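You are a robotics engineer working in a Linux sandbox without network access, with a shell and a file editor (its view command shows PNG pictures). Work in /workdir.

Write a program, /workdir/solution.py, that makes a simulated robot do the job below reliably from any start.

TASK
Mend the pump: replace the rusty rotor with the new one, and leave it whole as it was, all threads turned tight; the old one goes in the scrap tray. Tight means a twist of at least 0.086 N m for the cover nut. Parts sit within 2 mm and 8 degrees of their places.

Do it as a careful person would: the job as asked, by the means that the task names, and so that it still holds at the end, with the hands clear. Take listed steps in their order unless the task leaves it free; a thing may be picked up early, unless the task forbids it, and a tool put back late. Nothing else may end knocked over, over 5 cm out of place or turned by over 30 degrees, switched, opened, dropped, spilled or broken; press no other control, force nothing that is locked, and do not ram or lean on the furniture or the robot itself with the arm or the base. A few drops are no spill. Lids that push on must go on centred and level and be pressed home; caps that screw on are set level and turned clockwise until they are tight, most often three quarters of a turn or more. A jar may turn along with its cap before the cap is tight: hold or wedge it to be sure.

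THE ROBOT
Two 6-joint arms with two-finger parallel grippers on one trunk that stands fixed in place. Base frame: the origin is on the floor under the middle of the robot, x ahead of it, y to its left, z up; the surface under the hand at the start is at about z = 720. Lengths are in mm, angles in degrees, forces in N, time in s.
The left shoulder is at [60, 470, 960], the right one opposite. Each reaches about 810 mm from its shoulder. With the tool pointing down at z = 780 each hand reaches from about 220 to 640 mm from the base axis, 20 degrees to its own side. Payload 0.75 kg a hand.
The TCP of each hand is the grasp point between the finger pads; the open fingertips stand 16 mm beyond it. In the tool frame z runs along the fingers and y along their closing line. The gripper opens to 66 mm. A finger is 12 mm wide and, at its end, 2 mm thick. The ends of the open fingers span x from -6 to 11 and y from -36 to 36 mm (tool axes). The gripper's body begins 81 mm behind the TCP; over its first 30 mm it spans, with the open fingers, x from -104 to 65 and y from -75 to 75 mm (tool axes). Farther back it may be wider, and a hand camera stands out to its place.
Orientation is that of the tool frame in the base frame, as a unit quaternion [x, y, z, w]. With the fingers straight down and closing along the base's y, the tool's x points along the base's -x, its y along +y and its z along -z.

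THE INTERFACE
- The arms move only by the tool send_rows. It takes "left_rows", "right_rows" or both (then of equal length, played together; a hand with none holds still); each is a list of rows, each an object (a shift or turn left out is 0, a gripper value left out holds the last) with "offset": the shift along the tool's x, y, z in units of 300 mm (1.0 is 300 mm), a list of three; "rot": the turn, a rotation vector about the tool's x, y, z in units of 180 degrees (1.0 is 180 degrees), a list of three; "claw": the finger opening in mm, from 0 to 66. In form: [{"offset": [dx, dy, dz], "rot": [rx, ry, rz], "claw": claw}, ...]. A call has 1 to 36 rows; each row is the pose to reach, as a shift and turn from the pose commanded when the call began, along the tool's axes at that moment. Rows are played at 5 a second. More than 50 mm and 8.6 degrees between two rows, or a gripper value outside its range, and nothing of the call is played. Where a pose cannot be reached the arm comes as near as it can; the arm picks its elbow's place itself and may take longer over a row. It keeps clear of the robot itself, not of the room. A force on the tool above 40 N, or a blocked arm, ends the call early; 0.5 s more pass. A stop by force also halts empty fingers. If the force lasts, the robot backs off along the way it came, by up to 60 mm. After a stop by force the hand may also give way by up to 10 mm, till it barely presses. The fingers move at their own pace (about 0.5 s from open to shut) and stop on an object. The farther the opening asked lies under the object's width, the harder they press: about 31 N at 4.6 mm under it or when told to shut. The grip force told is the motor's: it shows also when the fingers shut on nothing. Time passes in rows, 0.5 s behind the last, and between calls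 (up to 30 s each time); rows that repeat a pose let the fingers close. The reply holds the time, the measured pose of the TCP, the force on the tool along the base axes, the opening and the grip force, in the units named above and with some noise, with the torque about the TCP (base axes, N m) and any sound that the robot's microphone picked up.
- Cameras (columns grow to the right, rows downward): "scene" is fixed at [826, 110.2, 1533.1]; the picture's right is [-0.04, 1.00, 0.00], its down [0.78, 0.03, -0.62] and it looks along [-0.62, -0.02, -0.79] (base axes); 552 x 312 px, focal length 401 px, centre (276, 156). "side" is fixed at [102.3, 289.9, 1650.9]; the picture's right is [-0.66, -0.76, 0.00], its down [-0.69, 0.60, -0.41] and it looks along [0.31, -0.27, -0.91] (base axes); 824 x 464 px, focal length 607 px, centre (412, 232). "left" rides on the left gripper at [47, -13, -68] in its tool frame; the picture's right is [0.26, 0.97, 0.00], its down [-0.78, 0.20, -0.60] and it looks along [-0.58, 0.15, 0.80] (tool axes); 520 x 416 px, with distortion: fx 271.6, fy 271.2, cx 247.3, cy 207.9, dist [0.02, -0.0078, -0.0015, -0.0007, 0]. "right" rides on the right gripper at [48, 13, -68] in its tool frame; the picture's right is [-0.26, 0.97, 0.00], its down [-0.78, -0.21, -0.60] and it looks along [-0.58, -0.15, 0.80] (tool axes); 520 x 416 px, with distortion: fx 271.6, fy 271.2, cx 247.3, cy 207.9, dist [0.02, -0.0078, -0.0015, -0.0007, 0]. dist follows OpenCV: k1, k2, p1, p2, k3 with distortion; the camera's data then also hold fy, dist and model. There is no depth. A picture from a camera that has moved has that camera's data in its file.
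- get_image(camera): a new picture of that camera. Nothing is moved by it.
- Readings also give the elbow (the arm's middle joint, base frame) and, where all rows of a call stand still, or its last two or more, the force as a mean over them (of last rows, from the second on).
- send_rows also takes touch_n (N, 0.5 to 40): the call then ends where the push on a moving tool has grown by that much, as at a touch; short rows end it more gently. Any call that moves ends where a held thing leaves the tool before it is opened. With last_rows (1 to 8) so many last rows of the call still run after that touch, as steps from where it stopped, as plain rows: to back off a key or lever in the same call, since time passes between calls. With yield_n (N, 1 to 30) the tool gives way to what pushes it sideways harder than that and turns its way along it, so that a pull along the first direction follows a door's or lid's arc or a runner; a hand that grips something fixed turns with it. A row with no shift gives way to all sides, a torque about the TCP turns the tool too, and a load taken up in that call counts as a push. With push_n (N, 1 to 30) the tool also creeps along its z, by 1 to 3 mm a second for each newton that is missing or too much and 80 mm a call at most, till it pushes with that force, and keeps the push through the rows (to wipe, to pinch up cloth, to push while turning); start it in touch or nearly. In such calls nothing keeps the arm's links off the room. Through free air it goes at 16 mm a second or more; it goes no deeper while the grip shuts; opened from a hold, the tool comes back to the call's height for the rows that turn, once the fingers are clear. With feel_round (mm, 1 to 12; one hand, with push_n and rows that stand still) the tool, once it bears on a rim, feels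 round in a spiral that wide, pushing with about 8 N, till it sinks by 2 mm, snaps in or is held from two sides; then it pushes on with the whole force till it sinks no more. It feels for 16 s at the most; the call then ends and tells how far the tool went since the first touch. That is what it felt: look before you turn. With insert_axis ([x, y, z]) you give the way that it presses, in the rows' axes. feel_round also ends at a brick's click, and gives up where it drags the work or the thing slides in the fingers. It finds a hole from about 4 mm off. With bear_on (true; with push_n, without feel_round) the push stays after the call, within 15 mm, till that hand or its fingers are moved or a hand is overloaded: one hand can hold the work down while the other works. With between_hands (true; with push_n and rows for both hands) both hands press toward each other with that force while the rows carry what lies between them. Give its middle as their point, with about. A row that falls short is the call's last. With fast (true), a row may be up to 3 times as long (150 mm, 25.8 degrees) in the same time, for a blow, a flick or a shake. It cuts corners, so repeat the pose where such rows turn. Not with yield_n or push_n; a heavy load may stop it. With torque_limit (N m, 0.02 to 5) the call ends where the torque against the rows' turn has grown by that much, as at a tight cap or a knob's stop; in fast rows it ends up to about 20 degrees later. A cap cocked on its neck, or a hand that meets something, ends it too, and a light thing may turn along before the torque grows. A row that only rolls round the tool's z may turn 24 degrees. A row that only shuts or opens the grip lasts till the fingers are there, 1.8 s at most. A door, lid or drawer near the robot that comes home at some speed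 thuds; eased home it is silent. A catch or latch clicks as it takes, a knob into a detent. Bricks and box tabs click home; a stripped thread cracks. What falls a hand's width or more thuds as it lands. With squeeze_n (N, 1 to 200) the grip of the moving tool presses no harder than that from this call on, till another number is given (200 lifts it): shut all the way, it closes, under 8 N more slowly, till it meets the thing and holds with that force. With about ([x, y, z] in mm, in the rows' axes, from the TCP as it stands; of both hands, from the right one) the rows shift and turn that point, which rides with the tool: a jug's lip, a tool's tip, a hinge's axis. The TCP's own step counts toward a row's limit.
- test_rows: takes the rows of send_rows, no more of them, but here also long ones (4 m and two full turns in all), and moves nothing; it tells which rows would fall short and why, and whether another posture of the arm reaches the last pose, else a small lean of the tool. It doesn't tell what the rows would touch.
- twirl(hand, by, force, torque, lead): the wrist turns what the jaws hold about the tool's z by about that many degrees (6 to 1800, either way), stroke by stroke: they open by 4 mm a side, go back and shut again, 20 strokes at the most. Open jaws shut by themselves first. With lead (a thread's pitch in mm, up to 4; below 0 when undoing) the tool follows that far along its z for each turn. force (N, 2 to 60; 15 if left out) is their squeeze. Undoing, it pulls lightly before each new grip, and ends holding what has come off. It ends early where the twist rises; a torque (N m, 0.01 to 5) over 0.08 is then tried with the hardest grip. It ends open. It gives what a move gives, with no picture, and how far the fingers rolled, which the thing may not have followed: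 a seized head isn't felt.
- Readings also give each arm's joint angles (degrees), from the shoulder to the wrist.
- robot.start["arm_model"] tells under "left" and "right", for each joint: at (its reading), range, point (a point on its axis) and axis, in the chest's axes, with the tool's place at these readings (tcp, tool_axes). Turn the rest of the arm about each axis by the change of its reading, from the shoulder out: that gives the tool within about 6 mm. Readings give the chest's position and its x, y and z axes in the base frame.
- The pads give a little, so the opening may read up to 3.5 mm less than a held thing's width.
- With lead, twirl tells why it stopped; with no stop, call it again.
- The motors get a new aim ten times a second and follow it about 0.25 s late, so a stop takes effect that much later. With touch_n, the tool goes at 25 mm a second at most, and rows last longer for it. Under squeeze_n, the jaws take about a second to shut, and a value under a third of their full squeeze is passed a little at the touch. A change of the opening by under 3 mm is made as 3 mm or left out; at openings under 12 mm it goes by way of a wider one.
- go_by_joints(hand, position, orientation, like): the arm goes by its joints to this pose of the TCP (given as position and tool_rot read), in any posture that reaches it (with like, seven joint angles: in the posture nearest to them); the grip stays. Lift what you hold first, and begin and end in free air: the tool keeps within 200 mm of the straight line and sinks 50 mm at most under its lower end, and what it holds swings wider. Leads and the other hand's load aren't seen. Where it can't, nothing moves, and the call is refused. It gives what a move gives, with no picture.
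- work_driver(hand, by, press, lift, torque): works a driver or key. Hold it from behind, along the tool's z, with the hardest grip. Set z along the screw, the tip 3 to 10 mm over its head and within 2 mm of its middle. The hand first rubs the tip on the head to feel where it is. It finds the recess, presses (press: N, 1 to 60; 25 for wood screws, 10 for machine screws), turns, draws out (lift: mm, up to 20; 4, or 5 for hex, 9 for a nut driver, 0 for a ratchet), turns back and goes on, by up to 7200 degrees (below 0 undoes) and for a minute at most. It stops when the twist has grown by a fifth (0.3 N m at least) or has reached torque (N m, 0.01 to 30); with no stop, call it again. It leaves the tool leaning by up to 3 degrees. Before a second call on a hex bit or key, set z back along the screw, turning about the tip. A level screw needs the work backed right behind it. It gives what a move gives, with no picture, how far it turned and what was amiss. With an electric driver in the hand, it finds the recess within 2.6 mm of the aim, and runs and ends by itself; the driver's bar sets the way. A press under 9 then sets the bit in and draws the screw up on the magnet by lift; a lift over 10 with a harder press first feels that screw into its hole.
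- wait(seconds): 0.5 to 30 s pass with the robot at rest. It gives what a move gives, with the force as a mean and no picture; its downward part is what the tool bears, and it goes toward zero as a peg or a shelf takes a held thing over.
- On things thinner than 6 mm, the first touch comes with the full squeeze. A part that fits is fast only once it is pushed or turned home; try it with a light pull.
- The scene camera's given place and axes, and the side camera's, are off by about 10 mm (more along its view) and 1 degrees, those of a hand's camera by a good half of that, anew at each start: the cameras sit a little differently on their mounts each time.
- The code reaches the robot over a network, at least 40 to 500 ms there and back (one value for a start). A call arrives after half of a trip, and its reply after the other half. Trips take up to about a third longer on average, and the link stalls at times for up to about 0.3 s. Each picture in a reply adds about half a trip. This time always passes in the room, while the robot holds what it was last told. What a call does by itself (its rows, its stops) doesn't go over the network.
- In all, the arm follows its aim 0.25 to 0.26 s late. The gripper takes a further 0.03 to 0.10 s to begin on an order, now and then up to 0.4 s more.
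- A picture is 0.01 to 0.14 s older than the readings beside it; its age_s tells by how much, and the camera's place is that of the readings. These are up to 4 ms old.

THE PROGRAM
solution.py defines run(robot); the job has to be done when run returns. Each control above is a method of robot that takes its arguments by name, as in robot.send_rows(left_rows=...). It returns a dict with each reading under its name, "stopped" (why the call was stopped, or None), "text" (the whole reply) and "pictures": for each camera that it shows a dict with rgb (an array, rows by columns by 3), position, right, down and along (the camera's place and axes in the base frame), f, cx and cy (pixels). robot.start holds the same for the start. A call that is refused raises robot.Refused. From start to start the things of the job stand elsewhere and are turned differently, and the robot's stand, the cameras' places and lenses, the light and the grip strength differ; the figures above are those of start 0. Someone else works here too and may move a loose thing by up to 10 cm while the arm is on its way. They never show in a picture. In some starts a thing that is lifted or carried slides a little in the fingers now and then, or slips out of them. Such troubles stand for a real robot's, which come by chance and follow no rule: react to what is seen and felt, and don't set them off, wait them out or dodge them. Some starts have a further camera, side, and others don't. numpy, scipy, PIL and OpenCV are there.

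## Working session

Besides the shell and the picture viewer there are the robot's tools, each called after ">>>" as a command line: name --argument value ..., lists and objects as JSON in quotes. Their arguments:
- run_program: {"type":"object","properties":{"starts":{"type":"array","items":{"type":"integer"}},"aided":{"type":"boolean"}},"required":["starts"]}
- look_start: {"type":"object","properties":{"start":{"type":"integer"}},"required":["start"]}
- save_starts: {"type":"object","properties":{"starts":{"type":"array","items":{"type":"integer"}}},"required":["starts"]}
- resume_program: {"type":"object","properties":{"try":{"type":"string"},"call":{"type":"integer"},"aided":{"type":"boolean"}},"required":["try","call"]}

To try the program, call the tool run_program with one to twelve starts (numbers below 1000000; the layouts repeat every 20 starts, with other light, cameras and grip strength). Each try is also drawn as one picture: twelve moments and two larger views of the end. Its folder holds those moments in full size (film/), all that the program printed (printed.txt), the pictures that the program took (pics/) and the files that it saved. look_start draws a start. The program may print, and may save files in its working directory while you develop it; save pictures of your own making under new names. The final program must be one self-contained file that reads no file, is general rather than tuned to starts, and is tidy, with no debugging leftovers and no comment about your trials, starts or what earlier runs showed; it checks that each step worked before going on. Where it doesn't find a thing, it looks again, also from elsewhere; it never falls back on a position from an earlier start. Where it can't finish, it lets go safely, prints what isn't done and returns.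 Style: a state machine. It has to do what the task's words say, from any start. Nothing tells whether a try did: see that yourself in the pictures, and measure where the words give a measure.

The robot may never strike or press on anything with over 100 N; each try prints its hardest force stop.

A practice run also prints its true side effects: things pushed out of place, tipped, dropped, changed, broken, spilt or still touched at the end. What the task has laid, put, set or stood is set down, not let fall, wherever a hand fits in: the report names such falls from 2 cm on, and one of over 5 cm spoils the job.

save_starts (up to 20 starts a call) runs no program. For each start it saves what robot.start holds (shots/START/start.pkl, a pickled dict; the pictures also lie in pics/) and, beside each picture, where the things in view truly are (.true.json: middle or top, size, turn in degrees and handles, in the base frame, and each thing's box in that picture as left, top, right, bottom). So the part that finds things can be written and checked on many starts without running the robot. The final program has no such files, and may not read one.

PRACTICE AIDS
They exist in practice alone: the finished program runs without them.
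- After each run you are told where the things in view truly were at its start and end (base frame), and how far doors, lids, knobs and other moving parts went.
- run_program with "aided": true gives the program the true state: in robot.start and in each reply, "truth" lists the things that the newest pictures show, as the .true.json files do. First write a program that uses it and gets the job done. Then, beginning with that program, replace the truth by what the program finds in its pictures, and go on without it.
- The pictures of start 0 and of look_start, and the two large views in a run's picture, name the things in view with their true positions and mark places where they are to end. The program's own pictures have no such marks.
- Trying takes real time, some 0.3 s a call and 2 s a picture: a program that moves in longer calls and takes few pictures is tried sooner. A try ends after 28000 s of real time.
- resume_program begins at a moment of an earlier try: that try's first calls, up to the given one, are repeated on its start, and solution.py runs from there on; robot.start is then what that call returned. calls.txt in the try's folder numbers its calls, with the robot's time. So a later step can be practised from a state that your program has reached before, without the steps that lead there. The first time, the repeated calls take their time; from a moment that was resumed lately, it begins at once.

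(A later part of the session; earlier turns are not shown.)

```bash
cd /workdir && cat src/a_geom.py src/c_arm.py
```

```text
"""Replace the rusty rotor of the oil pump with the new one.

Lengths are in mm and angles in degrees. Unless said otherwise, places are given in the bench
frame: its origin is on the table under the pump's shaft, y runs through the two studs, z is up.
A pose is a 4 x 4 matrix.
"""
import copy
import functools
from collections import Counter
from contextlib import suppress

import cv2
import numpy as np
from scipy.spatial.transform import Rotation

# ---------------------------------------------------------------- geometry

UP = np.array([0.0, 0.0, 1.0])
DOWN = np.diag([-1.0, 1.0, -1.0])


class Trouble(Exception):
    """A step didn't work."""


def unit(v):
    return v / np.maximum(np.linalg.norm(v, axis=-1, keepdims=True), 1e-9)


def norm(v):
    return float(np.linalg.norm(v))


def turn(vector):
    """The rotation matrix of a rotation vector."""
    return cv2.Rodrigues(np.radians(np.array(vector, float)))[0]


def turn_vector(matrix):
    return Rotation.from_matrix(matrix).as_rotvec(degrees=True)


def turn_y(angle):
    return turn([0, angle, 0])


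def turn_z(angle):
    return turn([0, 0, angle])


def turn_onto(a, b):
    """The shortest rotation that takes direction a to direction b."""
    axis = np.cross(a, b)
    return turn(unit(axis) * np.degrees(np.arctan2(norm(axis), a @ b)))


def wrap(angle, period=360.0):
    return (angle + period / 2) % period - period / 2


def pose(place=(0, 0, 0), rotation=np.eye(3)):
    result = np.eye(4)
    result[:3, :3], result[:3, 3] = rotation, place
    return result


def inverse(a):
    return pose(-a[:3, :3].T @ a[:3, 3], a[:3, :3].T)


def apply(a, points):
    return np.asarray(points, float) @ a[:3, :3].T + a[:3, 3]


def apply_each(poses, points):
    return points @ poses[:, :3, :3].transpose(0, 2, 1) + poses[:, None, :3, 3]


def nudged(a, change):
    """The pose shifted by change[:3] and turned about its own origin by change[3:]."""
    return pose(a[:3, 3] + change[:3], turn(change[3:6]) @ a[:3, :3])


def difference(a, b):
    """The change that nudges b into a."""
    return np.r_[a[:3, 3] - b[:3, 3], turn_vector(a[:3, :3] @ b[:3, :3].T)]


def raised(a, height):
    return pose([0, 0, height]) @ a


def turned(a, angle):
    """The pose turned about its own z."""
    return a @ pose(rotation=turn_z(angle))


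def heading(v):
    return float(np.degrees(np.arctan2(v[1], v[0])))


def yaw_of(a):
    return heading(a[:3, 0])


def tilt_of(a):
    return float(np.degrees(np.arccos(np.clip(a[2, 2], -1, 1))))


def circle(radius, centre=(0, 0), corners=32):
    angles = np.arange(corners) * 2 * np.pi / corners
    return np.c_[np.cos(angles), np.sin(angles)] * radius + centre


def rectangle(half_x, half_y, centre=(0, 0)):
    return np.array([(-1, -1), (1, -1), (1, 1), (-1, 1)]) * [float(half_x), half_y] + centre


def hull(points):
    return points[cv2.convexHull(points.astype(np.float32), returnPoints=False)[:, 0]]


def grid(xs, ys, zs):
    return np.stack(np.meshgrid(xs, ys, zs, indexing="ij"), -1).reshape(-1, 3).astype(float)


# ---------------------------------------------------------------- an arm with its hand camera

UPPER_ARM = np.array([59.55, 0.0, 300.0])
FOREARM = 300.0
HAND = 199.7
JOINT_LOW = np.array([-170, -100, 22, -170, -100, -172])
JOINT_HIGH = np.array([170, 69, 175, 170, 124, 172])
BEARING = np.array([0, 1, 0.5, 0, 0, 0])


class Arm:
    """Moves one hand in the bench frame, though its joints are soft, sticky and misread.

    The calibration holds six joint offsets, a shift of the arm's foot, and the shift and turn of
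    the camera on its mount. Every sight of the pump or the fingers refines it.
    """

    def __init__(self, robot, name):
        self.robot, self.name = robot, name
        self.sign = -1 if name == "left" else 1
        start = robot.start
        self.shoulder = np.add(start["arm_model"][name]["point"][1], np.round(start["chest position"]))
        self._read(start)
        self.command, self.command_known = self._forward(self.joints), False
        self.mount = inverse(self.command) @ View(start["pictures"][name]).camera
        self.held, self.grip = None, None
        self.set_bench(pose())

    def set_bench(self, bench):
        """Work in this frame from now on, with a fresh calibration."""
        self.base = inverse(bench)
        self.calibration = np.zeros(15)
        self.doubt = spread([4, 0.7, 1, 3, 3, 4], [30, 30, 10], [8] * 3, [0.7] * 3)

    # Kinematics and readings

    def _forward(self, joints):
        axes = turn_z(self.sign * joints[0]) @ turn_y(joints[1])
        place = self.shoulder + axes @ UPPER_ARM
        axes = axes @ turn_y(joints[2])
        place = place + axes[:, 2] * FOREARM
        axes = axes @ turn_z(self.sign * joints[3]) @ turn_y(joints[4]) @ turn_z(self.sign * joints[5])
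        return pose(place + axes[:, 2] * HAND, axes)

    def _backward(self, tool):
        """The joint angles for a pose, or for each of a stack of poses."""
        x, y, z = (tool[..., :3, 3] - HAND * tool[..., :3, 2] - self.shoulder).T
        upper, crank = norm(UPPER_ARM), np.arctan2(UPPER_ARM[0], UPPER_ARM[2])
        bend = np.arccos(np.clip((x * x + y * y + z * z - upper ** 2 - FOREARM ** 2) / (2 * upper * FOREARM), -1, 1))
        lean = np.arctan2(np.hypot(x, y), z) - np.arctan2(FOREARM * np.sin(bend), upper + FOREARM * np.cos(bend))
        swing = np.arctan2(y, x)
        forearm = Rotation.from_euler("ZY", np.array([swing, lean + bend]).T)
        rest = (forearm.inv().as_matrix() @ tool[..., :3, :3]).T
        return np.degrees([self.sign * swing, lean - crank, bend + crank,
                           self.sign * np.arctan2(rest[2, 1], rest[2, 0]), np.arccos(np.clip(rest[2, 2], -1, 1)),
                           self.sign * np.arctan2(rest[1, 2], -rest[0, 2])]).T

    def _slopes(self, joints):
        here = self._forward(joints)
        return np.array([difference(self._forward(joints + step), here) for step in np.eye(6) * 1e-3]).T * 1e3

    def _read(self, reply):
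        """Take in a reply; the tool's pose sharpens the coarsely rounded joint angles."""
        self.reply = {key: value for key, value in reply.items() if key != "pictures"}
        joints = np.delete(reply[self.name + "_joint angles"], 2)
        tool = pose(reply[self.name + "_position"], Rotation.from_quat(reply[self.name + "_tool_rot"]).as_matrix())
        slopes = self._slopes(joints)
        error = difference(tool, self._forward(joints))
        self.joints = joints + np.linalg.solve(slopes.T @ slopes + 4 * np.eye(6), slopes.T @ error)
        self.opening = reply[self.name + "_width"]
        self.pull, self.twist = -reply[self.name + "_contact_force"][2], reply[self.name + "_torque"][2]

    def _tool(self, calibration):
        return pose(calibration[6:9]) @ self.base @ self._forward(self.joints + calibration[:6])

    def _lens(self, calibration):
        return nudged(self.mount, calibration[9:])

    @property
    def tool(self):
        """Where the tool truly is."""
        return self._tool(self.calibration)

    def joints_for(self, goal):
        return wrap(self._backward(inverse(pose(self.calibration[6:9]) @ self.base) @ goal) - self.calibration[:6])

    def reaches(self, goal, spare=0.0):
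        joints = self.joints_for(goal)
        return np.all((joints > JOINT_LOW + spare) & (joints < JOINT_HIGH - spare * (np.arange(6) == 5)), axis=-1)

    def within_reach(self, goal):
        """The pose drawn toward the shoulder, and off the wrist's stop, as far as needed."""
        inward = unit((apply(self.base, self.shoulder) - goal[:3, 3]) * [1, 1, 0])
        for _ in range(100):
            if self.joints_for(goal)[2] < JOINT_LOW[2] + 8:
                goal = pose(5 * inward) @ goal
        excess = self.joints_for(goal)[5] - np.clip(self.joints_for(goal)[5], JOINT_LOW[5] + 1, JOINT_HIGH[5] - 1)
        return turned(goal, -self.sign * excess)

    def roll_left(self, way, tool=None):
        """How far the wrist can roll on, counter-clockwise for way 1 and clockwise for -1."""
        return JOINT_HIGH[5] + way * self.sign * (self.joints if tool is None else self.joints_for(tool))[5]

    def upright(self, place, yaw=0.0):
        """The tool pointing down at a place, turned by yaw from the robot's forward direction."""
        return pose(place, turn_z(yaw + yaw_of(self.base)) @ DOWN)

    # Motion

    def _friction(self, joints):
        """How far each joint sags from its command, and half the band in which it sticks."""
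        tool = self._forward(joints)
        sag = 0.00285 * norm((tool[:3, 3] - self.shoulder)[:2])
        return np.array([0, sag, 0.42, 0, 0, 0]), np.array([0.1, 0.42 + sag / 2, 0.33, 0.1, 0.1, 0.15])

    def _play(self, changes, opening=None, **options):
        """Shift and turn the command in its own axes, row by row; tells whether all rows ran."""
        rows = [{"offset": (row[:3] / 300).tolist(), "rot": (row[3:] / 180).tolist()} for row in changes]
        if opening is not None:
            rows[0]["claw"] = float(np.clip(opening, 0, 66))
        self._read(self.robot.send_rows(**{self.name + "_rows": rows}, **options))
        self.command = self.command @ nudged(pose(), changes[-1])
        ran = not self.reply["stopped"] and "out of reach" not in self.reply["text"]
        if not ran:
            self.command = self._forward(self.joints - 0.75 * self._friction(self.joints)[0])
            self.command_known = False
        if self.held and self.opening < self.held.hold.width - 3.5:
            part = self.release()
            part.lost, part.dropped, part.seated = True, True, False
            raise Trouble(f"the {part.name} slipped out of the fingers")
        return ran

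    def _send(self, path, **options):
        """Command the poses of these joint angles in turn."""
        back = inverse(self.command)
        return self._play([difference(back @ self._forward(joints), pose()) for joints in path], **options)

    def _aim(self, joints, course):
        """The command under which the arm, moving on this course, has these joint angles."""
        sag, band = self._friction(joints)
        return joints - sag + band * np.clip(course / 0.15, -1, 1)

    def roll(self, angle, pace=20.0, **options):
        """Turn the wrist alone, counter-clockwise as seen from behind the hand."""
        angles = np.r_[np.linspace(0, angle, int(abs(angle) / pace) + 2)[1:], angle]
        return self._play(np.outer(angles, [0, 0, 0, 0, 0, -1]), **options)

    def anchor(self):
        """In free air, replace a command that a stop has left unknown by a known one."""
        if self.command_known:
            return
        joints = self._aim(self.joints, 0)
        command = self._forward(joints)
        with suppress(self.robot.Refused):
            self._read(self.robot.go_by_joints(
                hand=self.name, position=command[:3, 3].tolist(), like=np.insert(joints, 2, 0).tolist(),
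                orientation=Rotation.from_matrix(command[:3, :3]).as_quat().tolist()))
            self.command, self.command_known = command, not self.reply["stopped"]

    def move(self, goal, pace=20.0, opening=None):
        """Go straight to a pose, to within a few millimetres, by pace mm a row."""
        if not self.reaches(goal):
            raise Trouble(f"the {self.name} hand can't reach that far")
        twist = self.sign * (self.joints[5] - self.joints_for(goal)[5])
        going = abs(twist) < 100 or self.roll(twist - 40 * np.sign(twist))
        start = self.tool
        change = difference(goal, start)
        count = int(max(norm(change[:3]) / pace, norm(change[3:]) / 6)) + 1
        path = np.array([self.joints_for(nudged(start, change * share)) for share in np.linspace(0, 1, count + 1)])
        aims = [self._aim(joints, course * count) for joints, course in zip(path[1:], np.diff(path, axis=0))]
        for first in range(0, count, 35):
            piece = aims[first:first + 35]
            going = going and self._send(piece + piece[-1:], opening=opening)
        if not going:
            raise Trouble(f"the {self.name} hand was stopped on its way")

    def correct(self, goal, press=0.0):
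        """One feedback step toward a near pose, stepping over each joint's sticking band.

        With press, shoulder and elbow don't steer but bear down by that many degrees more.
        """
        weights = np.array([3, 3, 0 if press else 3, 1.5, 1.5, 4])
        slopes = self._slopes(self.joints) * weights[:, None] * (BEARING * press == 0)
        error = difference(self._forward(self.joints_for(goal)), self._forward(self.joints))
        step = np.linalg.solve(slopes.T @ slopes + 2 * np.eye(6), slopes.T @ (error * weights))
        sag, band = self._friction(self.joints)
        command = self._backward(self.command)
        slack = np.maximum(band - np.sign(step) * (command + sag - self.joints), 0)
        command += slack * np.clip(step / [0.04, 0.15, 0.15, 0.15, 0.1, 0.2], -1, 1) ** 3 + press * BEARING
        shares = np.r_[np.linspace(0, 1, int(abs(error[2]) / 2) + 2)[1:], 1]
        if not self._send(command + 0.85 * np.outer(shares, step)):
            raise Trouble(f"the {self.name} hand was stopped")

    def settle(self, goal, across=0.5, height=1.5, tries=10):
        """Correct until the tool rests at the goal; tells whether it does."""
        for attempt in range(tries):
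            error, leeway = difference(goal, self.tool), 1 + max(attempt - 3, 0) / 6
            if max(norm(error[:2]) / across, abs(error[2]) / height, norm(error[3:]) / 1.2) < leeway:
                return True
            self.correct(goal)
        return False

    def lift(self, height, pull, step=7.0):
        """Creep straight up, pulling with at most so many newtons; tells whether the hand got there."""
        start = self.tool
        for _ in range(int(2 * height / step) + 8):
            risen = self.tool[2, 3] - start[2, 3]
            if risen > height or self.pull > pull:
                break
            self.correct(raised(start, risen + step))
        return risen > height

    def lower(self, goal, step=3.0, across=0.7):
        """Creep straight down to the goal; tells whether something bore the hand before that."""
        stuck = 0
        for _ in range(50):
            error = difference(goal, self.tool)
            if error[2] > -0.7 or stuck >= 3:
                break
            drop = min(step if norm(error[:2]) < across else 1.5, -error[2])
            self.correct(raised(goal, -error[2] - drop), 0.25 * bool(stuck))
            sunk = goal[2, 3] - self.tool[2, 3] - error[2]
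            if sunk < 1.3 and self.pull < -9:
                stuck += 2
            else:
                stuck = stuck + 1 if sunk < 0.4 and (stuck or self.pressing() > 0) else 0
        return stuck >= 3

    def wiggle(self, radius, twist):
        """Circle once with the fingertips, twisting to and fro, under the push that the hand has."""
        command, phases = self._backward(self.command), np.arange(12) * np.pi / 6
        slopes = np.linalg.pinv(self._slopes(self.joints) * (BEARING == 0))
        changes = np.zeros((14, 6))
        changes[:12, :2], changes[:12, 5] = circle(radius, corners=12), twist * np.sin(2 * phases)
        self._send(command + changes @ slopes.T)

    def pressing(self):
        """By how many degrees the shoulder's command bears down beyond its sticking band."""
        return self._backward(self.command)[1] - self._aim(self.joints, 1)[1]

    def relax(self, push=0.0):
        """Centre each joint in its sticking band; a push of 1 or -1 just about sinks or lifts the hand."""
        self._send([self._aim(self.joints, 0) + push * self._friction(self.joints)[1] * (BEARING > 0)])

    def jaws(self, opening):
        self._play(np.zeros((3, 6)), opening)

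    def release(self):
        """Count the held part as left where it is now, and give it."""
        part, self.held = self.held, None
        part.pose = self.tool @ self.grip
        return part

    # Sight

    def _place_camera(self, view):
        view.tool, view.lens = self.tool, self._lens(self.calibration)
        view.camera = view.tool @ view.lens

    def look(self):
        view = View(self.robot.get_image(camera=self.name)["pictures"][self.name])
        self._place_camera(view)
        view.maps["free"] = view.beside(finger_bulk(self.opening), 2, view.lens)
        return view

    def sight_fingers(self):
        """Find the camera's place on the hand from the fingers at three openings."""
        shots = []
        for opening in (20, 42, 66):
            self.jaws(opening)
            view = View(self.robot.get_image(camera=self.name)["pictures"][self.name])
            shots.append((view, fingers(self.opening, colour="dark"), self._lens))
        shifts = grid(np.arange(-18, 19, 1.5), np.arange(-18, 19, 1.5), np.arange(-28, 29, 4)) @ self.mount[:3, :3].T
        contrast = 0
        for view, solids, _ in shots:
            dark = cv2.GaussianBlur((view.maps["value"] < 90).astype(np.float32), (0, 0), 2)
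            for _, points, outward, _ in visible_edges(view, solids, self.mount):
                for side in (-1, 1):
                    probes = (points + 2 * side * outward)[::4] - shifts[:, None]
                    contrast = contrast - side * view.sample(dark, view.project(probes, self.mount)).sum(1)
        guess = np.r_[self.calibration[:9], shifts[np.argmax(contrast)], 0, 0, 0]
        fit = Fit(shots, self.calibration, self.doubt, (10, 6, 3, 2), guess)
        if fit.score > 0.6:
            self.calibration, self.doubt = fit.values, fit.covariance
        return fit.score > 0.6

    def sight_pump(self, view, solids, search=0):
        """Refine the calibration on the pump, sought up to search mm from where it should be."""
        shots = [(view, solids, lambda values: self._tool(values) @ self._lens(values))]
        doubt = self.doubt + spread([0, 0.02, 0.03, 0.08, 0.08, 0.1], [0.25] * 3, [0] * 6)
        fits = [Fit(shots, self.calibration, doubt, (8, 4, 2, 2))]
        steps = np.arange(-search, search + 1, 2.5)
        shifts = grid(steps, steps, [0])
        for roll in np.arange(-search, search + 1, 30) / 5 if search else ():
            guess = self.calibration + roll * np.eye(15)[5]
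            view.camera = shots[0][2](guess)
            guess[6:9] -= shifts[pump_likeness(view, shifted_poses(shifts)).argmax()]
            fits.append(Fit(shots, self.calibration, doubt, (16, 12, 8, 8, 5, 3, 2, 2), guess))
        fit = max(fits, key=lambda fit: fit.hits * fit.score)
        found = fit.score > 0.5 and fit.hits > 50
        if found:
            self.calibration, self.doubt = fit.values, fit.covariance
        self._place_camera(view)
        return found
```

```bash
cd /workdir && cat src/d_plan.py
```

```text
# ---------------------------------------------------------------- the things and the room on the bench

CELL = 3.0
TABLE = grid(np.arange(-300, 330, CELL), np.arange(-420, 420, CELL), [0]).reshape(-1, int(840 / CELL), 3)
ROBOT_BODY = Solid(rectangle(185, 600), 700, 845, step=500)


class Thing:
    """A loose thing: its shape, the poses in which it rests on a level surface, and where it is.

    It looks the same after a turn by period. Each fall is a tilt and a roll in which it may lie.
    It counts as found where at least least_score of its outline shows.
    """
    least_score = 0.5

    def __init__(self, name, solids, period, falls=(), bulk=None):
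        self.name, self.solids, self.bulk, self.period = name, solids, bulk or solids, period
        self.pose, self.seat = pose(), None
        self.lost, self.hidden, self.seated = True, False, False
        self.corners = np.vstack([solid.corners for solid in solids])
        self.centre = (self.corners.min(0) + self.corners.max(0)) / 2
        self.radius = np.linalg.norm(self.corners - self.centre, axis=1).max()
        self.rests = [pose()] + [self.lying(tilt, roll) for tilt, roll in falls]

    def lying(self, tilt, roll):
        rotation = turn_y(tilt) @ turn_z(roll)
        return pose(-np.r_[rotation[:2] @ self.centre, (self.corners @ rotation[2]).min()], rotation)

    def headings(self, rest):
        """A rest turned all round, finely enough for a search."""
        radius = np.linalg.norm(apply(rest, self.corners)[:, :2], axis=1).max()
        period = self.period if abs(rest[2, 2]) > 0.99 else 360
        count = int(np.ceil(period / max(300 / radius, 10)))
        return [pose(rotation=turn_z(period * k / count)) @ rest for k in range(count)]

    def all_turns(self):
        """The thing turned coarsely in all ways about its middle."""
        return [pose(rotation=turn_z(way) @ turn_y(tilt) @ turn_z(roll)) @ pose(-self.centre)
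                for tilt in range(0, 181, 30) for way in np.arange(0, 359, 30 / max(np.sin(np.radians(tilt)), 0.01))
                for roll in range(0, self.period, 30)]

    def middle(self):
        return apply(self.pose, self.centre)

    def on_pump(self):
        x, y, z = apply(self.pose, self.corners).T
        return bool(np.any((np.abs(x) < 42) & (np.abs(y) < 64) & (z > 45)))


class Hold:
    """A way to hold a part, with the grasps that turn and tilt the tool about a point on it.

    The point comes to lie at pad, given as the tool's x and z. The fingers come down opened by spare
    more than the width that they read on the part. Tilted, they keep higher up as rise tells, to
    clear the face below. Only grasps tilted by no more than lean serve in and out of the part's seat.
    """

    def __init__(self, point, pad, width, yaws, tilts, *, spare=14, rise=5, lean=0):
        self.point, self.width, self.opening = np.array(point, float), width, width + spare
        angles = grid(tilts, yaws, [0])[:, :2]
        self.straight = np.abs(angles[:, 0]) <= lean
        self.grasps = np.array([
            pose(self.point + rise * (np.abs(turn_y(tilt)[2]).sum() - 1) * UP, turn_z(yaw) @ turn_y(tilt) @ DOWN)
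            @ pose([-pad[0], 0, -pad[1]]) for tilt, yaw in angles])


POKES = Hold((0, 0, 8), (2.8, 10.6), 0, range(0, 360, 15), range(-45, 46, 15)).grasps


class Part(Thing):
    """A part of the pump with its seat there, its holds from the best on, and those to turn it over by."""
    takes_fingers = False  # whether its bore is wide enough for the shut fingers

    def __init__(self, name, solids, period, falls, seat, holds, rim_holds=()):
        super().__init__(name, solids, period, falls)
        self.pose, self.seat = seat, seat
        self.lost, self.seated, self.tight, self.dropped = False, True, False, False
        self.holds, self.hold, self.rim_holds = holds, holds[0], rim_holds

    def overturned(self):
        return bool(self.rim_holds) and tilt_of(self.pose) > 80

    def overhang(self, tool):
        """How far the part stands above the fingertips."""
        tips = np.vstack([finger.corners for finger in fingers(self.hold.width)])
        return apply(self.pose, self.corners)[:, 2].max() - apply(tool, tips)[:, 2].min()


def make_parts():
    """The two nuts, the cover, the rusty rotor and the new one."""
    round_about, slight, steep = range(0, 360, 15), range(-40, 41, 10), range(-120, 121, 10)
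    by_flats = [Hold((0, 0, 9), (0.8, 10.6), 12.2, range(0, 360, 60), slight, spare=spare) for spare in (14, 6)]
    by_flange = [Hold((0, 0, 0.8), (2.6, 12.1), 16.2, range(0, 360, 10), range(60, 301, 10), spare=8, rise=0)]
    by_boss = [Hold((0, 0, 16), (2.3, 10.6), 27.3, round_about, slight, lean=20)]
    by_bore_and_edge = [Hold((x, 0, 0), (-0.2, 11.8), 31.3, (90, 270), range(140, 221, 20), spare=8, rise=0)
                        for x in (21, -21)]
    by_shaft = [Hold((0, 0, height), (2.3, 10.6), 13.2, round_about, steep, spare=spare, lean=30)
                for height, spare in ((41, 14), (41, 6), (33, 6), (53, 6))]
    nuts = [Part("nut", NUT, 60, [(102, 30), (93, 0), (180, 0)], pose([*stud, COVER_TOP]), by_flats, by_flange)
            for stud in STUDS[::-1]]
    cover = Part("cover", COVER, 180, [(180, 0)], pose(BODY_TOP * UP), by_boss, by_bore_and_edge)
    old = Part("rusty rotor", rotor("rust", "outline"), 90, [(101, 45)], pose(ROTOR_FOOT * UP), by_shaft)
    new = Part("new rotor", rotor("any", "all"), 90, [(101, 45)], pose(ROTOR_FOOT * UP), by_shaft)
    new.lost, new.seated = True, False
    cover.least_score, cover.takes_fingers = 0.65, True
    return nuts, cover, old, new


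@functools.lru_cache(None)
def hand_points(opening):
    """Points on the fingers, the gripper's body, its camera and the wrist, in the tool frame."""
    rings = [finger.corners for length in (8, 16, 28, 40, 55) for finger in fingers(opening, length)]
    plates = ((-22, 22, 76, -81), (-42, 65, 32, -81), (38, 72, 30, -58), (-104, -50, 24, -98))
    body = [grid(np.linspace(x0, x1, (x1 - x0) // 12 + 2), np.linspace(-y, y, y // 6 + 2), [z]) for x0, x1, y, z in plates]
    wrist = grid([-104, -45, 0, 65], [-35, 0, 35], [-140]), grid([-45, 45], [-45, 45], [-200])
    return np.unique(np.vstack([*rings, *finger_bulk(opening)[2:], *body, *wrist]), axis=0)


def cells(points):
    """The indices of the table's cells under points."""
    index = np.round((points[..., :2] - TABLE[0, 0, :2]) / CELL).astype(int)
    return tuple(np.moveaxis(np.clip(index, 0, np.array(TABLE.shape[:2]) - 1), -1, 0))


def depth_within(mask):
    return cv2.distanceTransform(mask.astype(np.uint8), cv2.DIST_L2, 5) * CELL


def tops_of(solids):
    """How high the solids stand on each cell of the table."""
    tops = np.zeros(TABLE.shape[:2], np.float32)
    for solid in sorted(solids, key=lambda solid: solid.corners[:, 2].max()):
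        outline = cv2.convexHull(np.array(cells(solid.corners)[::-1], np.int32).T)
        cv2.fillConvexPoly(tops, outline, float(solid.corners[:, 2].max()))
    return tops


class TableMap:
    """Which cells are bare table: an even grey in the nearest views, in one stretch with the pump."""

    def __init__(self):
        self.votes = np.zeros((2, *TABLE.shape[:2]))
        self.bare = None

    def update(self, views, solids):
        self.votes *= 0.25
        for view in views:
            pixels, free = view.project(TABLE), view.beside([solid.corners for solid in solids], 3)
            weight = view.shows(pixels) * view.sample(free, pixels) / np.square(TABLE - view.camera[:3, 3]).sum(2)
            self.votes += [weight * view.sample(view.plainness(), pixels), weight]
        plain = self.votes[0] / (self.votes[1] + 1e-30)
        from_known = depth_within(tops_of(solids) == 0)
        plain[from_known < 13] = 1
        labels = cv2.connectedComponents((depth_within(plain > 0.7) > 21).astype(np.uint8))[1]
        from_stretch = depth_within(labels != labels[cells(np.zeros(3))])
        self.bare = (np.minimum(from_stretch, from_known) < 33) & (cv2.medianBlur(np.float32(plain), 5) > 0.4)


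class Room:
    """How high things stand on the table; what is neither bare nor known is taken for a steep heap."""

    def __init__(self, bare, solids):
        tops, unknown = tops_of(solids), ~bare
        self.heights = np.where(unknown & (tops == 0), np.minimum(22 + 1.2 * depth_within(unknown), 240), tops)
        self.widened = [cv2.dilate(self.heights, np.ones((size, size))) for size in (1, 5, 9)]

    def clearance(self, points, widen=0):
        return (points[..., 2] - self.widened[widen][cells(points)]).min(-1)

    def strain(self, arm, tools, opening):
        """How ill each pose suits an arm, by lean, stretch and nearness to things; infinite if it can't be."""
        able = arm.reaches(tools, 6) & arm.reaches(raised(tools, 70), 3) & (tools[:, 2, 2] < -0.3)
        joints, points = arm.joints_for(tools)[able], apply_each(tools[able], hand_points(opening))
        under = cells(points)
        touching = np.array([(points[..., 2] - heights[under]).min(1) < 1 for heights in self.widened])
        costs = np.full(len(tools), np.inf)
        costs[able] = (np.where(touching[0], np.inf, 3 * touching[1] + touching[2]) + self.heights[under].max(1) / 150
                       + 6 * np.arccos(np.minimum(-tools[able, 2, 2], 1)) + np.maximum(52 - joints[:, 2], 0) ** 2 / 100
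                       + np.maximum(25 - joints[:, 4], 0) / 3 + np.abs(joints[:, 5]) / 400)
        return costs

    def free_spots(self, part, rests, level=0.0, near=(0, 0), count=12):
        """Poses in which a part has room on the surface at this level, each with a cost."""
        room, places = depth_within(self.heights == level), TABLE[::3, ::3].reshape(-1, 3) + level * UP
        spots = []
        for rest in (pose(rotation=turn_z(yaw)) @ rest for rest in rests for yaw in range(0, 360, 45)):
            rim = hull(apply(rest, part.corners)[:, :2])
            gaps = room[cells(places[:, None, :2] + np.r_[rim, rim[::3] / 2])].min(1)
            costs = 40 / np.clip(gaps, 10, 45) + np.linalg.norm(places[:, :2] - near, axis=1) / 100
            costs += np.where(gaps < 10, np.inf, np.maximum(places[:, 0] - 80, 0) / 40)
            for _ in range(count):
                best = costs.argmin()
                if np.isfinite(costs[best]):
                    spots.append((pose(places[best]) @ rest, costs[best]))
                costs[np.linalg.norm(places - places[best], axis=1) < (20 if level else 156 / count ** 0.5)] = np.inf
        return spots

    def route(self, arms, part, goals, into_seat):
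        """The first leg of the easiest way to bring a part to one of the goals, each a pose with a cost.

        Chooses the part's hold. Gives the arm, the grasp, where the leg ends, and whether that is
        a goal or a stop on the table.
        """
        for hold in part.rim_holds if part.overturned() else part.holds:
            part.hold = hold
            leg = self._first_leg(arms, part, goals, into_seat)
            if leg:
                return leg
        raise Trouble(f"no hand can move the {part.name} from where it is")

    def push(self, arms, part):
        """The easiest push of shut fingers that gives a part more room: the arm and its first and last pose."""
        corners = apply(part.pose, part.corners)
        foot = np.r_[part.middle()[:2], corners[:, 2].min()]
        corners = corners - foot
        gaps = depth_within(self.heights < foot[2] + 3)
        by_bore = part.takes_fingers and abs(part.pose[2, 2]) > 0.95
        best, least = None, np.inf
        for way in np.c_[circle(1, corners=24), np.zeros(24)]:
            front = foot + 0.7 * corners[corners @ way > 0]
            blocked = any(gaps[cells(front + step * way)].min() == 0 for step in range(15, 51, 7))
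            room = gaps[cells(foot + 0.7 * corners + 50 * way)].min()
            touch = (corners[:, 2].max() - 10) * UP if by_bore else ((corners @ way).min() - 9) * way
            tools = pose(foot + touch) @ POKES
            for arm in arms if room and not blocked else ():
                costs = np.mean([self.strain(arm, pose(step * way) @ tools, 0) for step in range(0, 61, 10)], 0)
                if costs.min() + 100 / room < least:
                    tool, least = tools[costs.argmin()], costs.min() + 100 / room
                    best = arm, tool, pose(60 * way) @ tool
        if best is None:
            raise Trouble(f"no hand can move the {part.name} from where it is")
        return best

    def _first_leg(self, arms, part, goals, into_seat):
        def strains(place):
            return np.hstack([self.strain(arm, place @ part.hold.grasps, part.hold.opening) for arm in arms])

        ways = [(arm, grasp) for arm in arms for grasp in part.hold.grasps]
        leaning = np.where(np.tile(part.hold.straight, len(arms)), 0, np.inf)
        picks = strains(part.pose) + (leaning if part.seated else 0)
        costs = np.array([strains(goal) + cost + (leaning if into_seat else 0) for goal, cost in goals])
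        for stops in range(3):
            if not goals or np.isinf(picks).all():
                break
            if np.isfinite(picks + costs).any():
                goal, way = np.unravel_index(np.argmin(picks + costs), costs.shape)
                return (*ways[way], goals[goal][0], stops == 0)
            if stops == 0:
                goals = self.free_spots(part, part.rests[:1 if part.rim_hold and not part.overturned() else 2], count=32)
                halts = np.array([strains(goal) + cost / 2 for goal, cost in goals]).reshape(-1, len(ways))
            costs = halts + (halts + costs.min(0)).min(1, keepdims=True)
        return None
```

```bash
cd /workdir && sed -n 1,340p src/e_job.py
```

```text
# ---------------------------------------------------------------- the skills

NEAR = (6, 4, 2, 2)
FAR = (12, 8, 5, 3, 2, 2)
IN_PLACE = [0.3, 0.3, 0.1, 0.1, 0.1, 0.5]
STANDING = [4, 4, 0.1, 0.1, 0.1, 8]
ASKEW = [4, 4, 4, 8, 8, 8]
IN_HAND = [0.7, 0.3, 2.5, 0.5, 4, 1.5]
TIGHT_TWIST = 0.16
LOOKOUT_RANGE = np.array([110, 220])


class Mechanic:
    """Knows where the things are, and how to look for them, carry them and turn them."""

    def __init__(self, robot):
        self.robot = robot
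        self.nuts, self.cover, self.old, self.new = make_parts()
        self.parts = [self.cover, self.old, self.new, *self.nuts]
        self.tray = Thing("scrap tray", TRAY, 180, bulk=TRAY_BULK)
        self.things = [self.tray, *self.parts]
        self.obstacles = []
        self.arms = [Arm(robot, name) for name in ("right", "left")]
        self.working = list(self.arms)
        self.table = TableMap()
        self.hemmed_in = None

    # What is where

    def scenery(self, without=None):
        """All known solids; the pump's housing and seated cover keep their edges as landmarks."""
        for arm in self.arms:
            if arm.held:
                arm.held.pose = arm.tool @ arm.grip
        landmark = COVER[0] if self.cover.seated else None
        return HOUSING + [solid.at(thing.pose, solid is not landmark) for thing in self.things
                          if thing is not without and not thing.lost for solid in thing.bulk]

    def room(self, without=None, more=()):
        arm = self.arms[0]
        body = ROBOT_BODY.at(pose(arm.calibration[6:9] * [1, 1, 0]) @ arm.base)
        return Room(self.table.bare, [*self.scenery(without), *self.obstacles, body, *more])

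    def look(self, arm, search=0):
        """Take a picture with a hand, and set the arm right by the pump if it shows."""
        view = arm.look()
        view.shows_pump = arm.sight_pump(view, self.scenery(), search)
        return view

    def look_round(self, arm, place):
        """Four views from above a place, with the wrist rolled on in between."""
        goal = arm.within_reach(arm.upright(place))
        way = 1 if arm.roll_left(1) > arm.roll_left(-1) else -1
        self.travel(arm, turned(goal, way * (307 - arm.roll_left(way, goal))), None if arm.held else 66)
        views = []
        while len(views) < 4:
            if views and not arm.roll(90 * way):
                raise Trouble(f"the {arm.name} hand was stopped")
            views.append(self.look(arm))
            if arm.held:
                views[-1].maps["free"] *= views[-1].beside([apply(arm.tool @ arm.grip, arm.held.corners)], 8)
        return views

    def best_fit(self, thing, views, guesses, doubt, reaches=NEAR, axes=np.eye(3)):
        others = self.scenery(thing)
        fits = (fit_pose(views, thing.solids + [solid.at(inverse(guess), True) for solid in others],
                         guess, doubt, reaches, axes) for guess in guesses)
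        return max(fits, key=lambda fit: fit.score)

    def sight(self, thing, views, doubt, reaches=NEAR, axes=np.eye(3), guesses=None):
        """Fit a thing's pose anew; tells whether it is about where it was thought to be."""
        fit = self.best_fit(thing, views, guesses or [thing.pose], doubt, reaches, axes)
        if fit.score > 0.4:
            thing.pose = fit.pose
        return fit.score > 0.4

    def sight_loose(self, part, view, reaches=NEAR):
        """Sight a part that rests on something, and may be turned otherwise than it seemed."""
        return self.sight(part, [view], STANDING, reaches, guesses=[turned(part.pose, yaw) for yaw in (0, -15, 15, 30)])

    def is_gone(self, thing, views):
        """Whether the views show a thing's place without the thing."""
        fit = self.best_fit(thing, views, [thing.pose], [2, 2, 1.5, 1, 1, 5])
        return fit.visible > 40 and fit.hits < 0.33 * fit.visible

    def guesses(self, thing, views, rests, within):
        """Yield likely poses of a thing: first in one of these rests on some surface, then propped up anyhow."""
        tops = tops_of(self.scenery(thing))
        away = np.linalg.norm(TABLE[..., :2] - thing.middle()[:2], axis=2)
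        near = (depth_within(~self.table.bare) < 25 + thing.radius / 2) & (away < within)
        places = np.r_[TABLE[near], (TABLE + tops[..., None] * UP)[near & (tops > 0)]]
        over_seat = grid([], [], []) if thing.seat is None else thing.seat[:3, 3] + grid([0], [0], range(24))
        corners = apply(thing.pose, thing.corners)
        sunk = (tops[cells(corners)] - corners[:, 2]).max()
        resting = [raised(thing.pose, sunk * (abs(sunk) < 6))]
        resting += likely_poses(views, thing.solids, thing.headings(pose()), over_seat, 3)
        for rest in rests:
            rough = likely_poses(views, thing.solids, thing.headings(rest), places, 30)
            resting += shaken_home(views, thing.solids, rough, [2, 2, 0, 0, 0, 7], 10)
        yield resting
        props = cv2.dilate(np.maximum(tops, 22 * ~self.table.bare), np.ones((int(thing.radius / 1.5),) * 2))
        near &= (away < 130) & (TABLE[..., :2] % 6 == 0).all(2)
        places = np.vstack([TABLE[near & (props + thing.radius * (props > 0) > z - 8)] + z * UP
                            for z in range(6, 100, 6)])
        rough = likely_poses(views, thing.solids, thing.all_turns(), places, 60, 2.5)
        yield shaken_home(views, thing.solids, rough, [2, 2, 2, 7, 7, 7], 10)

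    def find(self, thing, views, within=np.inf, upright=False):
        """Search views for a thing, up to some distance from where it was; tells whether it shows."""
        def merit(fit):
            sunk = apply(fit.pose, thing.corners)[:, 2].min() < -4
            if sunk or any(solid.contains(apply(fit.pose, thing.centre)) for solid in HOUSING):
                return 0
            return fit.hits / max(fit.visible, 220)

        others = [part for part in self.parts if part not in (thing, self.cover) and not part.lost]
        views = [view.without([apply(part.pose, part.corners) for part in others]) for view in views]
        best, best_merit = None, thing.least_score
        for guesses in self.guesses(thing, views, thing.rests[:1] if upright else thing.rests, within):
            for guess in guesses:
                fit = self.best_fit(thing, views, [guess], STANDING, NEAR[1:])
                askew = self.best_fit(thing, views, [fit.pose], ASKEW, FAR[1:])
                change = difference(askew.pose, fit.pose)
                if max(merit(fit), merit(askew) - 0.05) > best_merit:
                    propped = merit(askew) > merit(fit) + 0.1 and (change[2] > 3 or norm(change[3:5]) > 5)
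                    best, best_merit = (askew if propped else fit).pose, max(merit(fit), merit(askew) - 0.05)
            if upright or best_merit > thing.least_score + 0.1:
                break
        if best is not None:
            thing.pose = turned(best, 180 * (thing is self.cover and best[:3, 0] @ thing.pose[:3, 0] < 0))
        return best is not None

    def seek(self, thing, views):
        """Look for a lost thing: in these views, then where it last was, then all over the table."""
        def look_at(place, height):
            arm = min(self.arms, key=lambda arm: (not arm.held, 60 * (arm not in self.working) + arm.sign * place[1]))
            place = place - np.clip(norm(place) - 110, 0, 50) * unit(place)
            return self.look_round(arm, np.r_[place / max(norm(place / LOOKOUT_RANGE), 1), height])

        stations = [(thing.middle()[:2], 160), ((-40, -200), 190), ((-40, 200), 190), ((-100, 0), 200), ((90, 0), 200)]
        for station in stations + [None]:
            if self.find(thing, views):
                close = look_at(thing.middle()[:2], 165)
                if self.find(thing, close, 25):
                    thing.lost = thing.hidden = False
                    return close
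            if station:
                views = look_at(np.array(station[0], float), station[1]) + views[:8]
        thing.hidden = True
        return []

    def note_seated(self, part):
        """Tell from its pose whether a part sits in its place; a nut does once it is on its stud."""
        error = difference(part.pose, part.seat)
        depth = 10 if part in self.nuts else 1.8
        part.seated = norm(error[:2]) < 2 and error[2] < depth and tilt_of(part.pose) < 6

    def in_tray(self, part):
        return bool(np.all(np.abs(apply(inverse(self.tray.pose), part.middle())) < [64, 54, 45]))

    def sight_held(self, arm):
        """See how the held part sits in the fingers by now; it may have slid down in them."""
        part = arm.held
        view = self.look(arm)
        part.pose = arm.tool @ arm.grip
        guesses = [raised(part.pose, -slide) for slide in np.arange(0, np.clip(part.overhang(arm.tool) - 3, 1, 25), 7)]
        if self.sight(part, [view], IN_HAND, FAR, arm.tool[:3, :3], guesses):
            arm.grip = inverse(arm.tool) @ part.pose
        return view

    # Moving about

    def park(self, arm):
        self.travel(arm, arm.upright(apply(arm.base, [300, -arm.sign * 400, 1010])), 66, alone=False)
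        self.working.remove(arm)

    def travel(self, arm, goal, opening=None, alone=True):
        """Go to a pose in free air over whatever is in the way, with the other arm parked."""
        for other in [other for other in self.working if alone and other is not arm]:
            self.park(other)
        self.working += [arm] * (arm not in self.working)
        start = arm.tool
        marks = [goal]
        if self.table.bare is not None:
            room, points = self.room(arm.held), hand_points(round(max(arm.opening, opening or 0)))
            if arm.held:
                points = np.r_[points, apply(arm.grip, arm.held.corners[::3])]
            change = difference(goal, start)
            if abs(arm.joints_for(goal)[5] - arm.joints[5]) > 20:
                points = np.vstack([points @ turn_z(angle) for angle in range(0, 360, 20)])
            way = [nudged(start, change * share) for share in np.linspace(0, 1, int(norm(change[:3]) / 8) + 2)]
            lacking = np.array([12 - room.clearance(apply(mark, points), 1) for mark in way])
            if lacking.max() > 4:
                level = max(mark[2, 3] + lack for mark, lack in zip(way, lacking) if lack > 0)
                marks = [arm.within_reach(raised(end, level - end[2, 3])) for end in (start, goal)
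                         if level > end[2, 3] + 2] + marks
        for mark in marks:
            if norm(difference(mark, arm.tool)[:2]) > 20:
                arm.anchor()
            arm.move(mark, 12 if arm.held else 20, opening if mark is goal else None)

    # Picking and placing

    def spots_for(self, part, more=()):
        """Where a part that is out of the pump may be set down on the table."""
        return self.room(part, more).free_spots(part, part.rests[:1], near=part.seat[:2, 3])

    def tray_spots(self):
        room = self.room(self.old)
        floor = room.heights[cells(self.tray.pose[:3, 3])]
        return room.free_spots(self.old, self.old.rests, floor, self.tray.pose[:2, 3])

    def arrange(self, part, goals, into_seat=False):
        """Choose the arm, grasp and goal for a part; if need be it is first stood elsewhere on the table."""
        for _ in range(4):
            try:
                arm, grasp, goal, direct = self.room(part).route(self.arms, part, goals, into_seat)
            except Trouble:
                self.hemmed_in = None if part.on_pump() or self.in_tray(part) else part
                raise
            if direct:
                return arm, grasp, goal
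            self.take(arm, part, grasp)
            self.set_down(arm, goal)
        raise Trouble(f"the {part.name} can't be brought to its place")

    def reach_for(self, arm, part, grasp):
        """Bring the open fingers down round a part, looking at it on the way."""
        above = part.overhang(part.pose @ grasp) + 8
        self.travel(arm, raised(part.pose @ grasp, above + 20), part.hold.opening)
        for height, reaches in ((above, FAR), (0, NEAR)):
            view = self.look(arm)
            if part.seated:
                self.sight(part, [view], IN_PLACE)
            elif not self.sight_loose(part, view, reaches) and self.is_gone(part, [view]):
                part.lost = True
                raise Trouble(f"the {part.name} is no longer where it was")
            arm.move(raised(part.pose @ grasp, height), 3)
        self.sight(part, [self.look(arm)], IN_PLACE if part.seated else STANDING)

    def grip(self, arm, part, grasp):
        """Shut the fingers on a part; they draw it into their middle."""
        for _ in range(4):
            arm.settle(part.pose @ grasp, 0.8, 1.4)
            arm.jaws(part.hold.width - 12)
            if abs(arm.opening / part.hold.width - 1) < 0.105:
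                grip = inverse(arm.tool) @ part.pose
                arm.held, arm.grip = part, pose([0, -apply(grip, part.hold.point)[1], 0]) @ grip
                return
            arm.jaws(part.hold.opening)
            if part in self.nuts and part.seated:
                self.sight_nut(arm, part, 30)
            elif not (part.seated or self.sight_loose(part, self.look(arm))):
                break
        raise Trouble(f"the fingers missed the {part.name}")

    def take(self, arm, part, grasp):
        """Pick a part up, drawing it straight off if it is on the pump."""
        self.reach_for(arm, part, grasp)
        self.grip(arm, part, grasp)
        if not part.on_pump():
            arm.move(raised(arm.tool, 20), 3)
        elif not arm.lift(42 if part is self.cover else 27, 28):
            raise Trouble(f"the {part.name} is stuck")
        part.seated = False
        self.sight_held(arm)

    def let_go(self, arm):
        """Open the fingers and rise clear of the part."""
        arm.relax()
        part = arm.release()
        arm.jaws(part.hold.opening)
        arm.move(raised(arm.tool, part.overhang(arm.tool) + 15), 4)

    def set_down(self, arm, goal):
        """Stand the held part on the table or in the tray."""
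        part = arm.held
        self.travel(arm, raised(goal, 34) @ inverse(arm.grip))
        view = self.sight_held(arm)
        if part is self.old and norm(goal[:2, 3] - self.tray.pose[:2, 3]) < 60:
            self.tray.lost = self.is_gone(self.tray, [view])
            if self.tray.lost:
                raise Trouble("the scrap tray is no longer where it was")
        arm.move(raised(goal, 10) @ inverse(arm.grip), 4)
        self.sight_held(arm)
        tool = goal @ inverse(arm.grip)
        arm.move(raised(tool, 3), 2)
        arm.lower(raised(tool, -10), across=3)
        self.sight_held(arm)
        if not -8 < part.pose[2, 3] - goal[2, 3] < 5:
            self.obstacles.append(Solid(circle(4, goal[:2, 3]), 0, TRAY_FLOOR + 1))
            raise Trouble(f"the {part.name} doesn't come to stand at the right height")
        self.let_go(arm)
        part.pose = nudged(goal, difference(part.pose, goal) * [1, 1, 0, 0, 0, 1])
        if not self.sight_loose(part, self.look(arm)):
            part.lost = True
            raise Trouble(f"the {part.name} didn't stay as it was set down")

    def easiest(self, arm, spots, then=pose()):
        """The spot that suits the held part best, with room for the hand to move on by then."""
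        room, tools = self.room(arm.held), np.reshape([spot for spot, _ in spots], (-1, 4, 4)) @ inverse(arm.grip)
        costs = [cost for _, cost in spots]
        for change in (pose(), then) if spots else ():
            costs = costs + room.strain(arm, tools @ change, arm.held.hold.opening) / 2
        if not np.isfinite(costs).any():
            raise Trouble(f"there is no room for the {arm.held.name}")
        return spots[np.argmin(costs)][0]

    def insert(self, arm, goal, entry, play, twist):
        """Lower the held part to a pose in the pump; it first meets it entry mm higher up."""
        part = arm.held
        self.travel(arm, raised(goal, entry + 18) @ inverse(arm.grip))
        self.sight_held(arm)
        arm.move(raised(goal, entry + 6) @ inverse(arm.grip), 2)
        self.sight_held(arm)
        arm.settle(raised(goal, entry + 2.5) @ inverse(arm.grip), 0.5, 2)
        for radius in (0, 1.0, 1.6, 2.2, 1.6, 2.8):
            if radius:
                arm.wiggle(radius, twist * radius)
            arm.lower(raised(goal, -4) @ inverse(arm.grip))
            self.sight_held(arm)
            if part.pose[2, 3] < goal[2, 3] + play:
                part.seated = True
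                return
        raise Trouble(f"the {part.name} doesn't go into its place")

    def leave_seated(self, arm, goal):
        """Let go of an inserted part, and see that it sits right."""
        part = arm.held
        self.let_go(arm)
        part.pose, part.seated = goal, False
        part.lost = not self.sight(part, [self.look(arm)], [0.4, 0.4, 1.0, 0.2, 0.2, 1.0])
        self.note_seated(part)
        if part.lost or not part.seated:
            part.seated = False
            raise Trouble(f"the {part.name} doesn't sit right")

    # Nuts

    def sight_nut(self, arm, nut, doubt):
```

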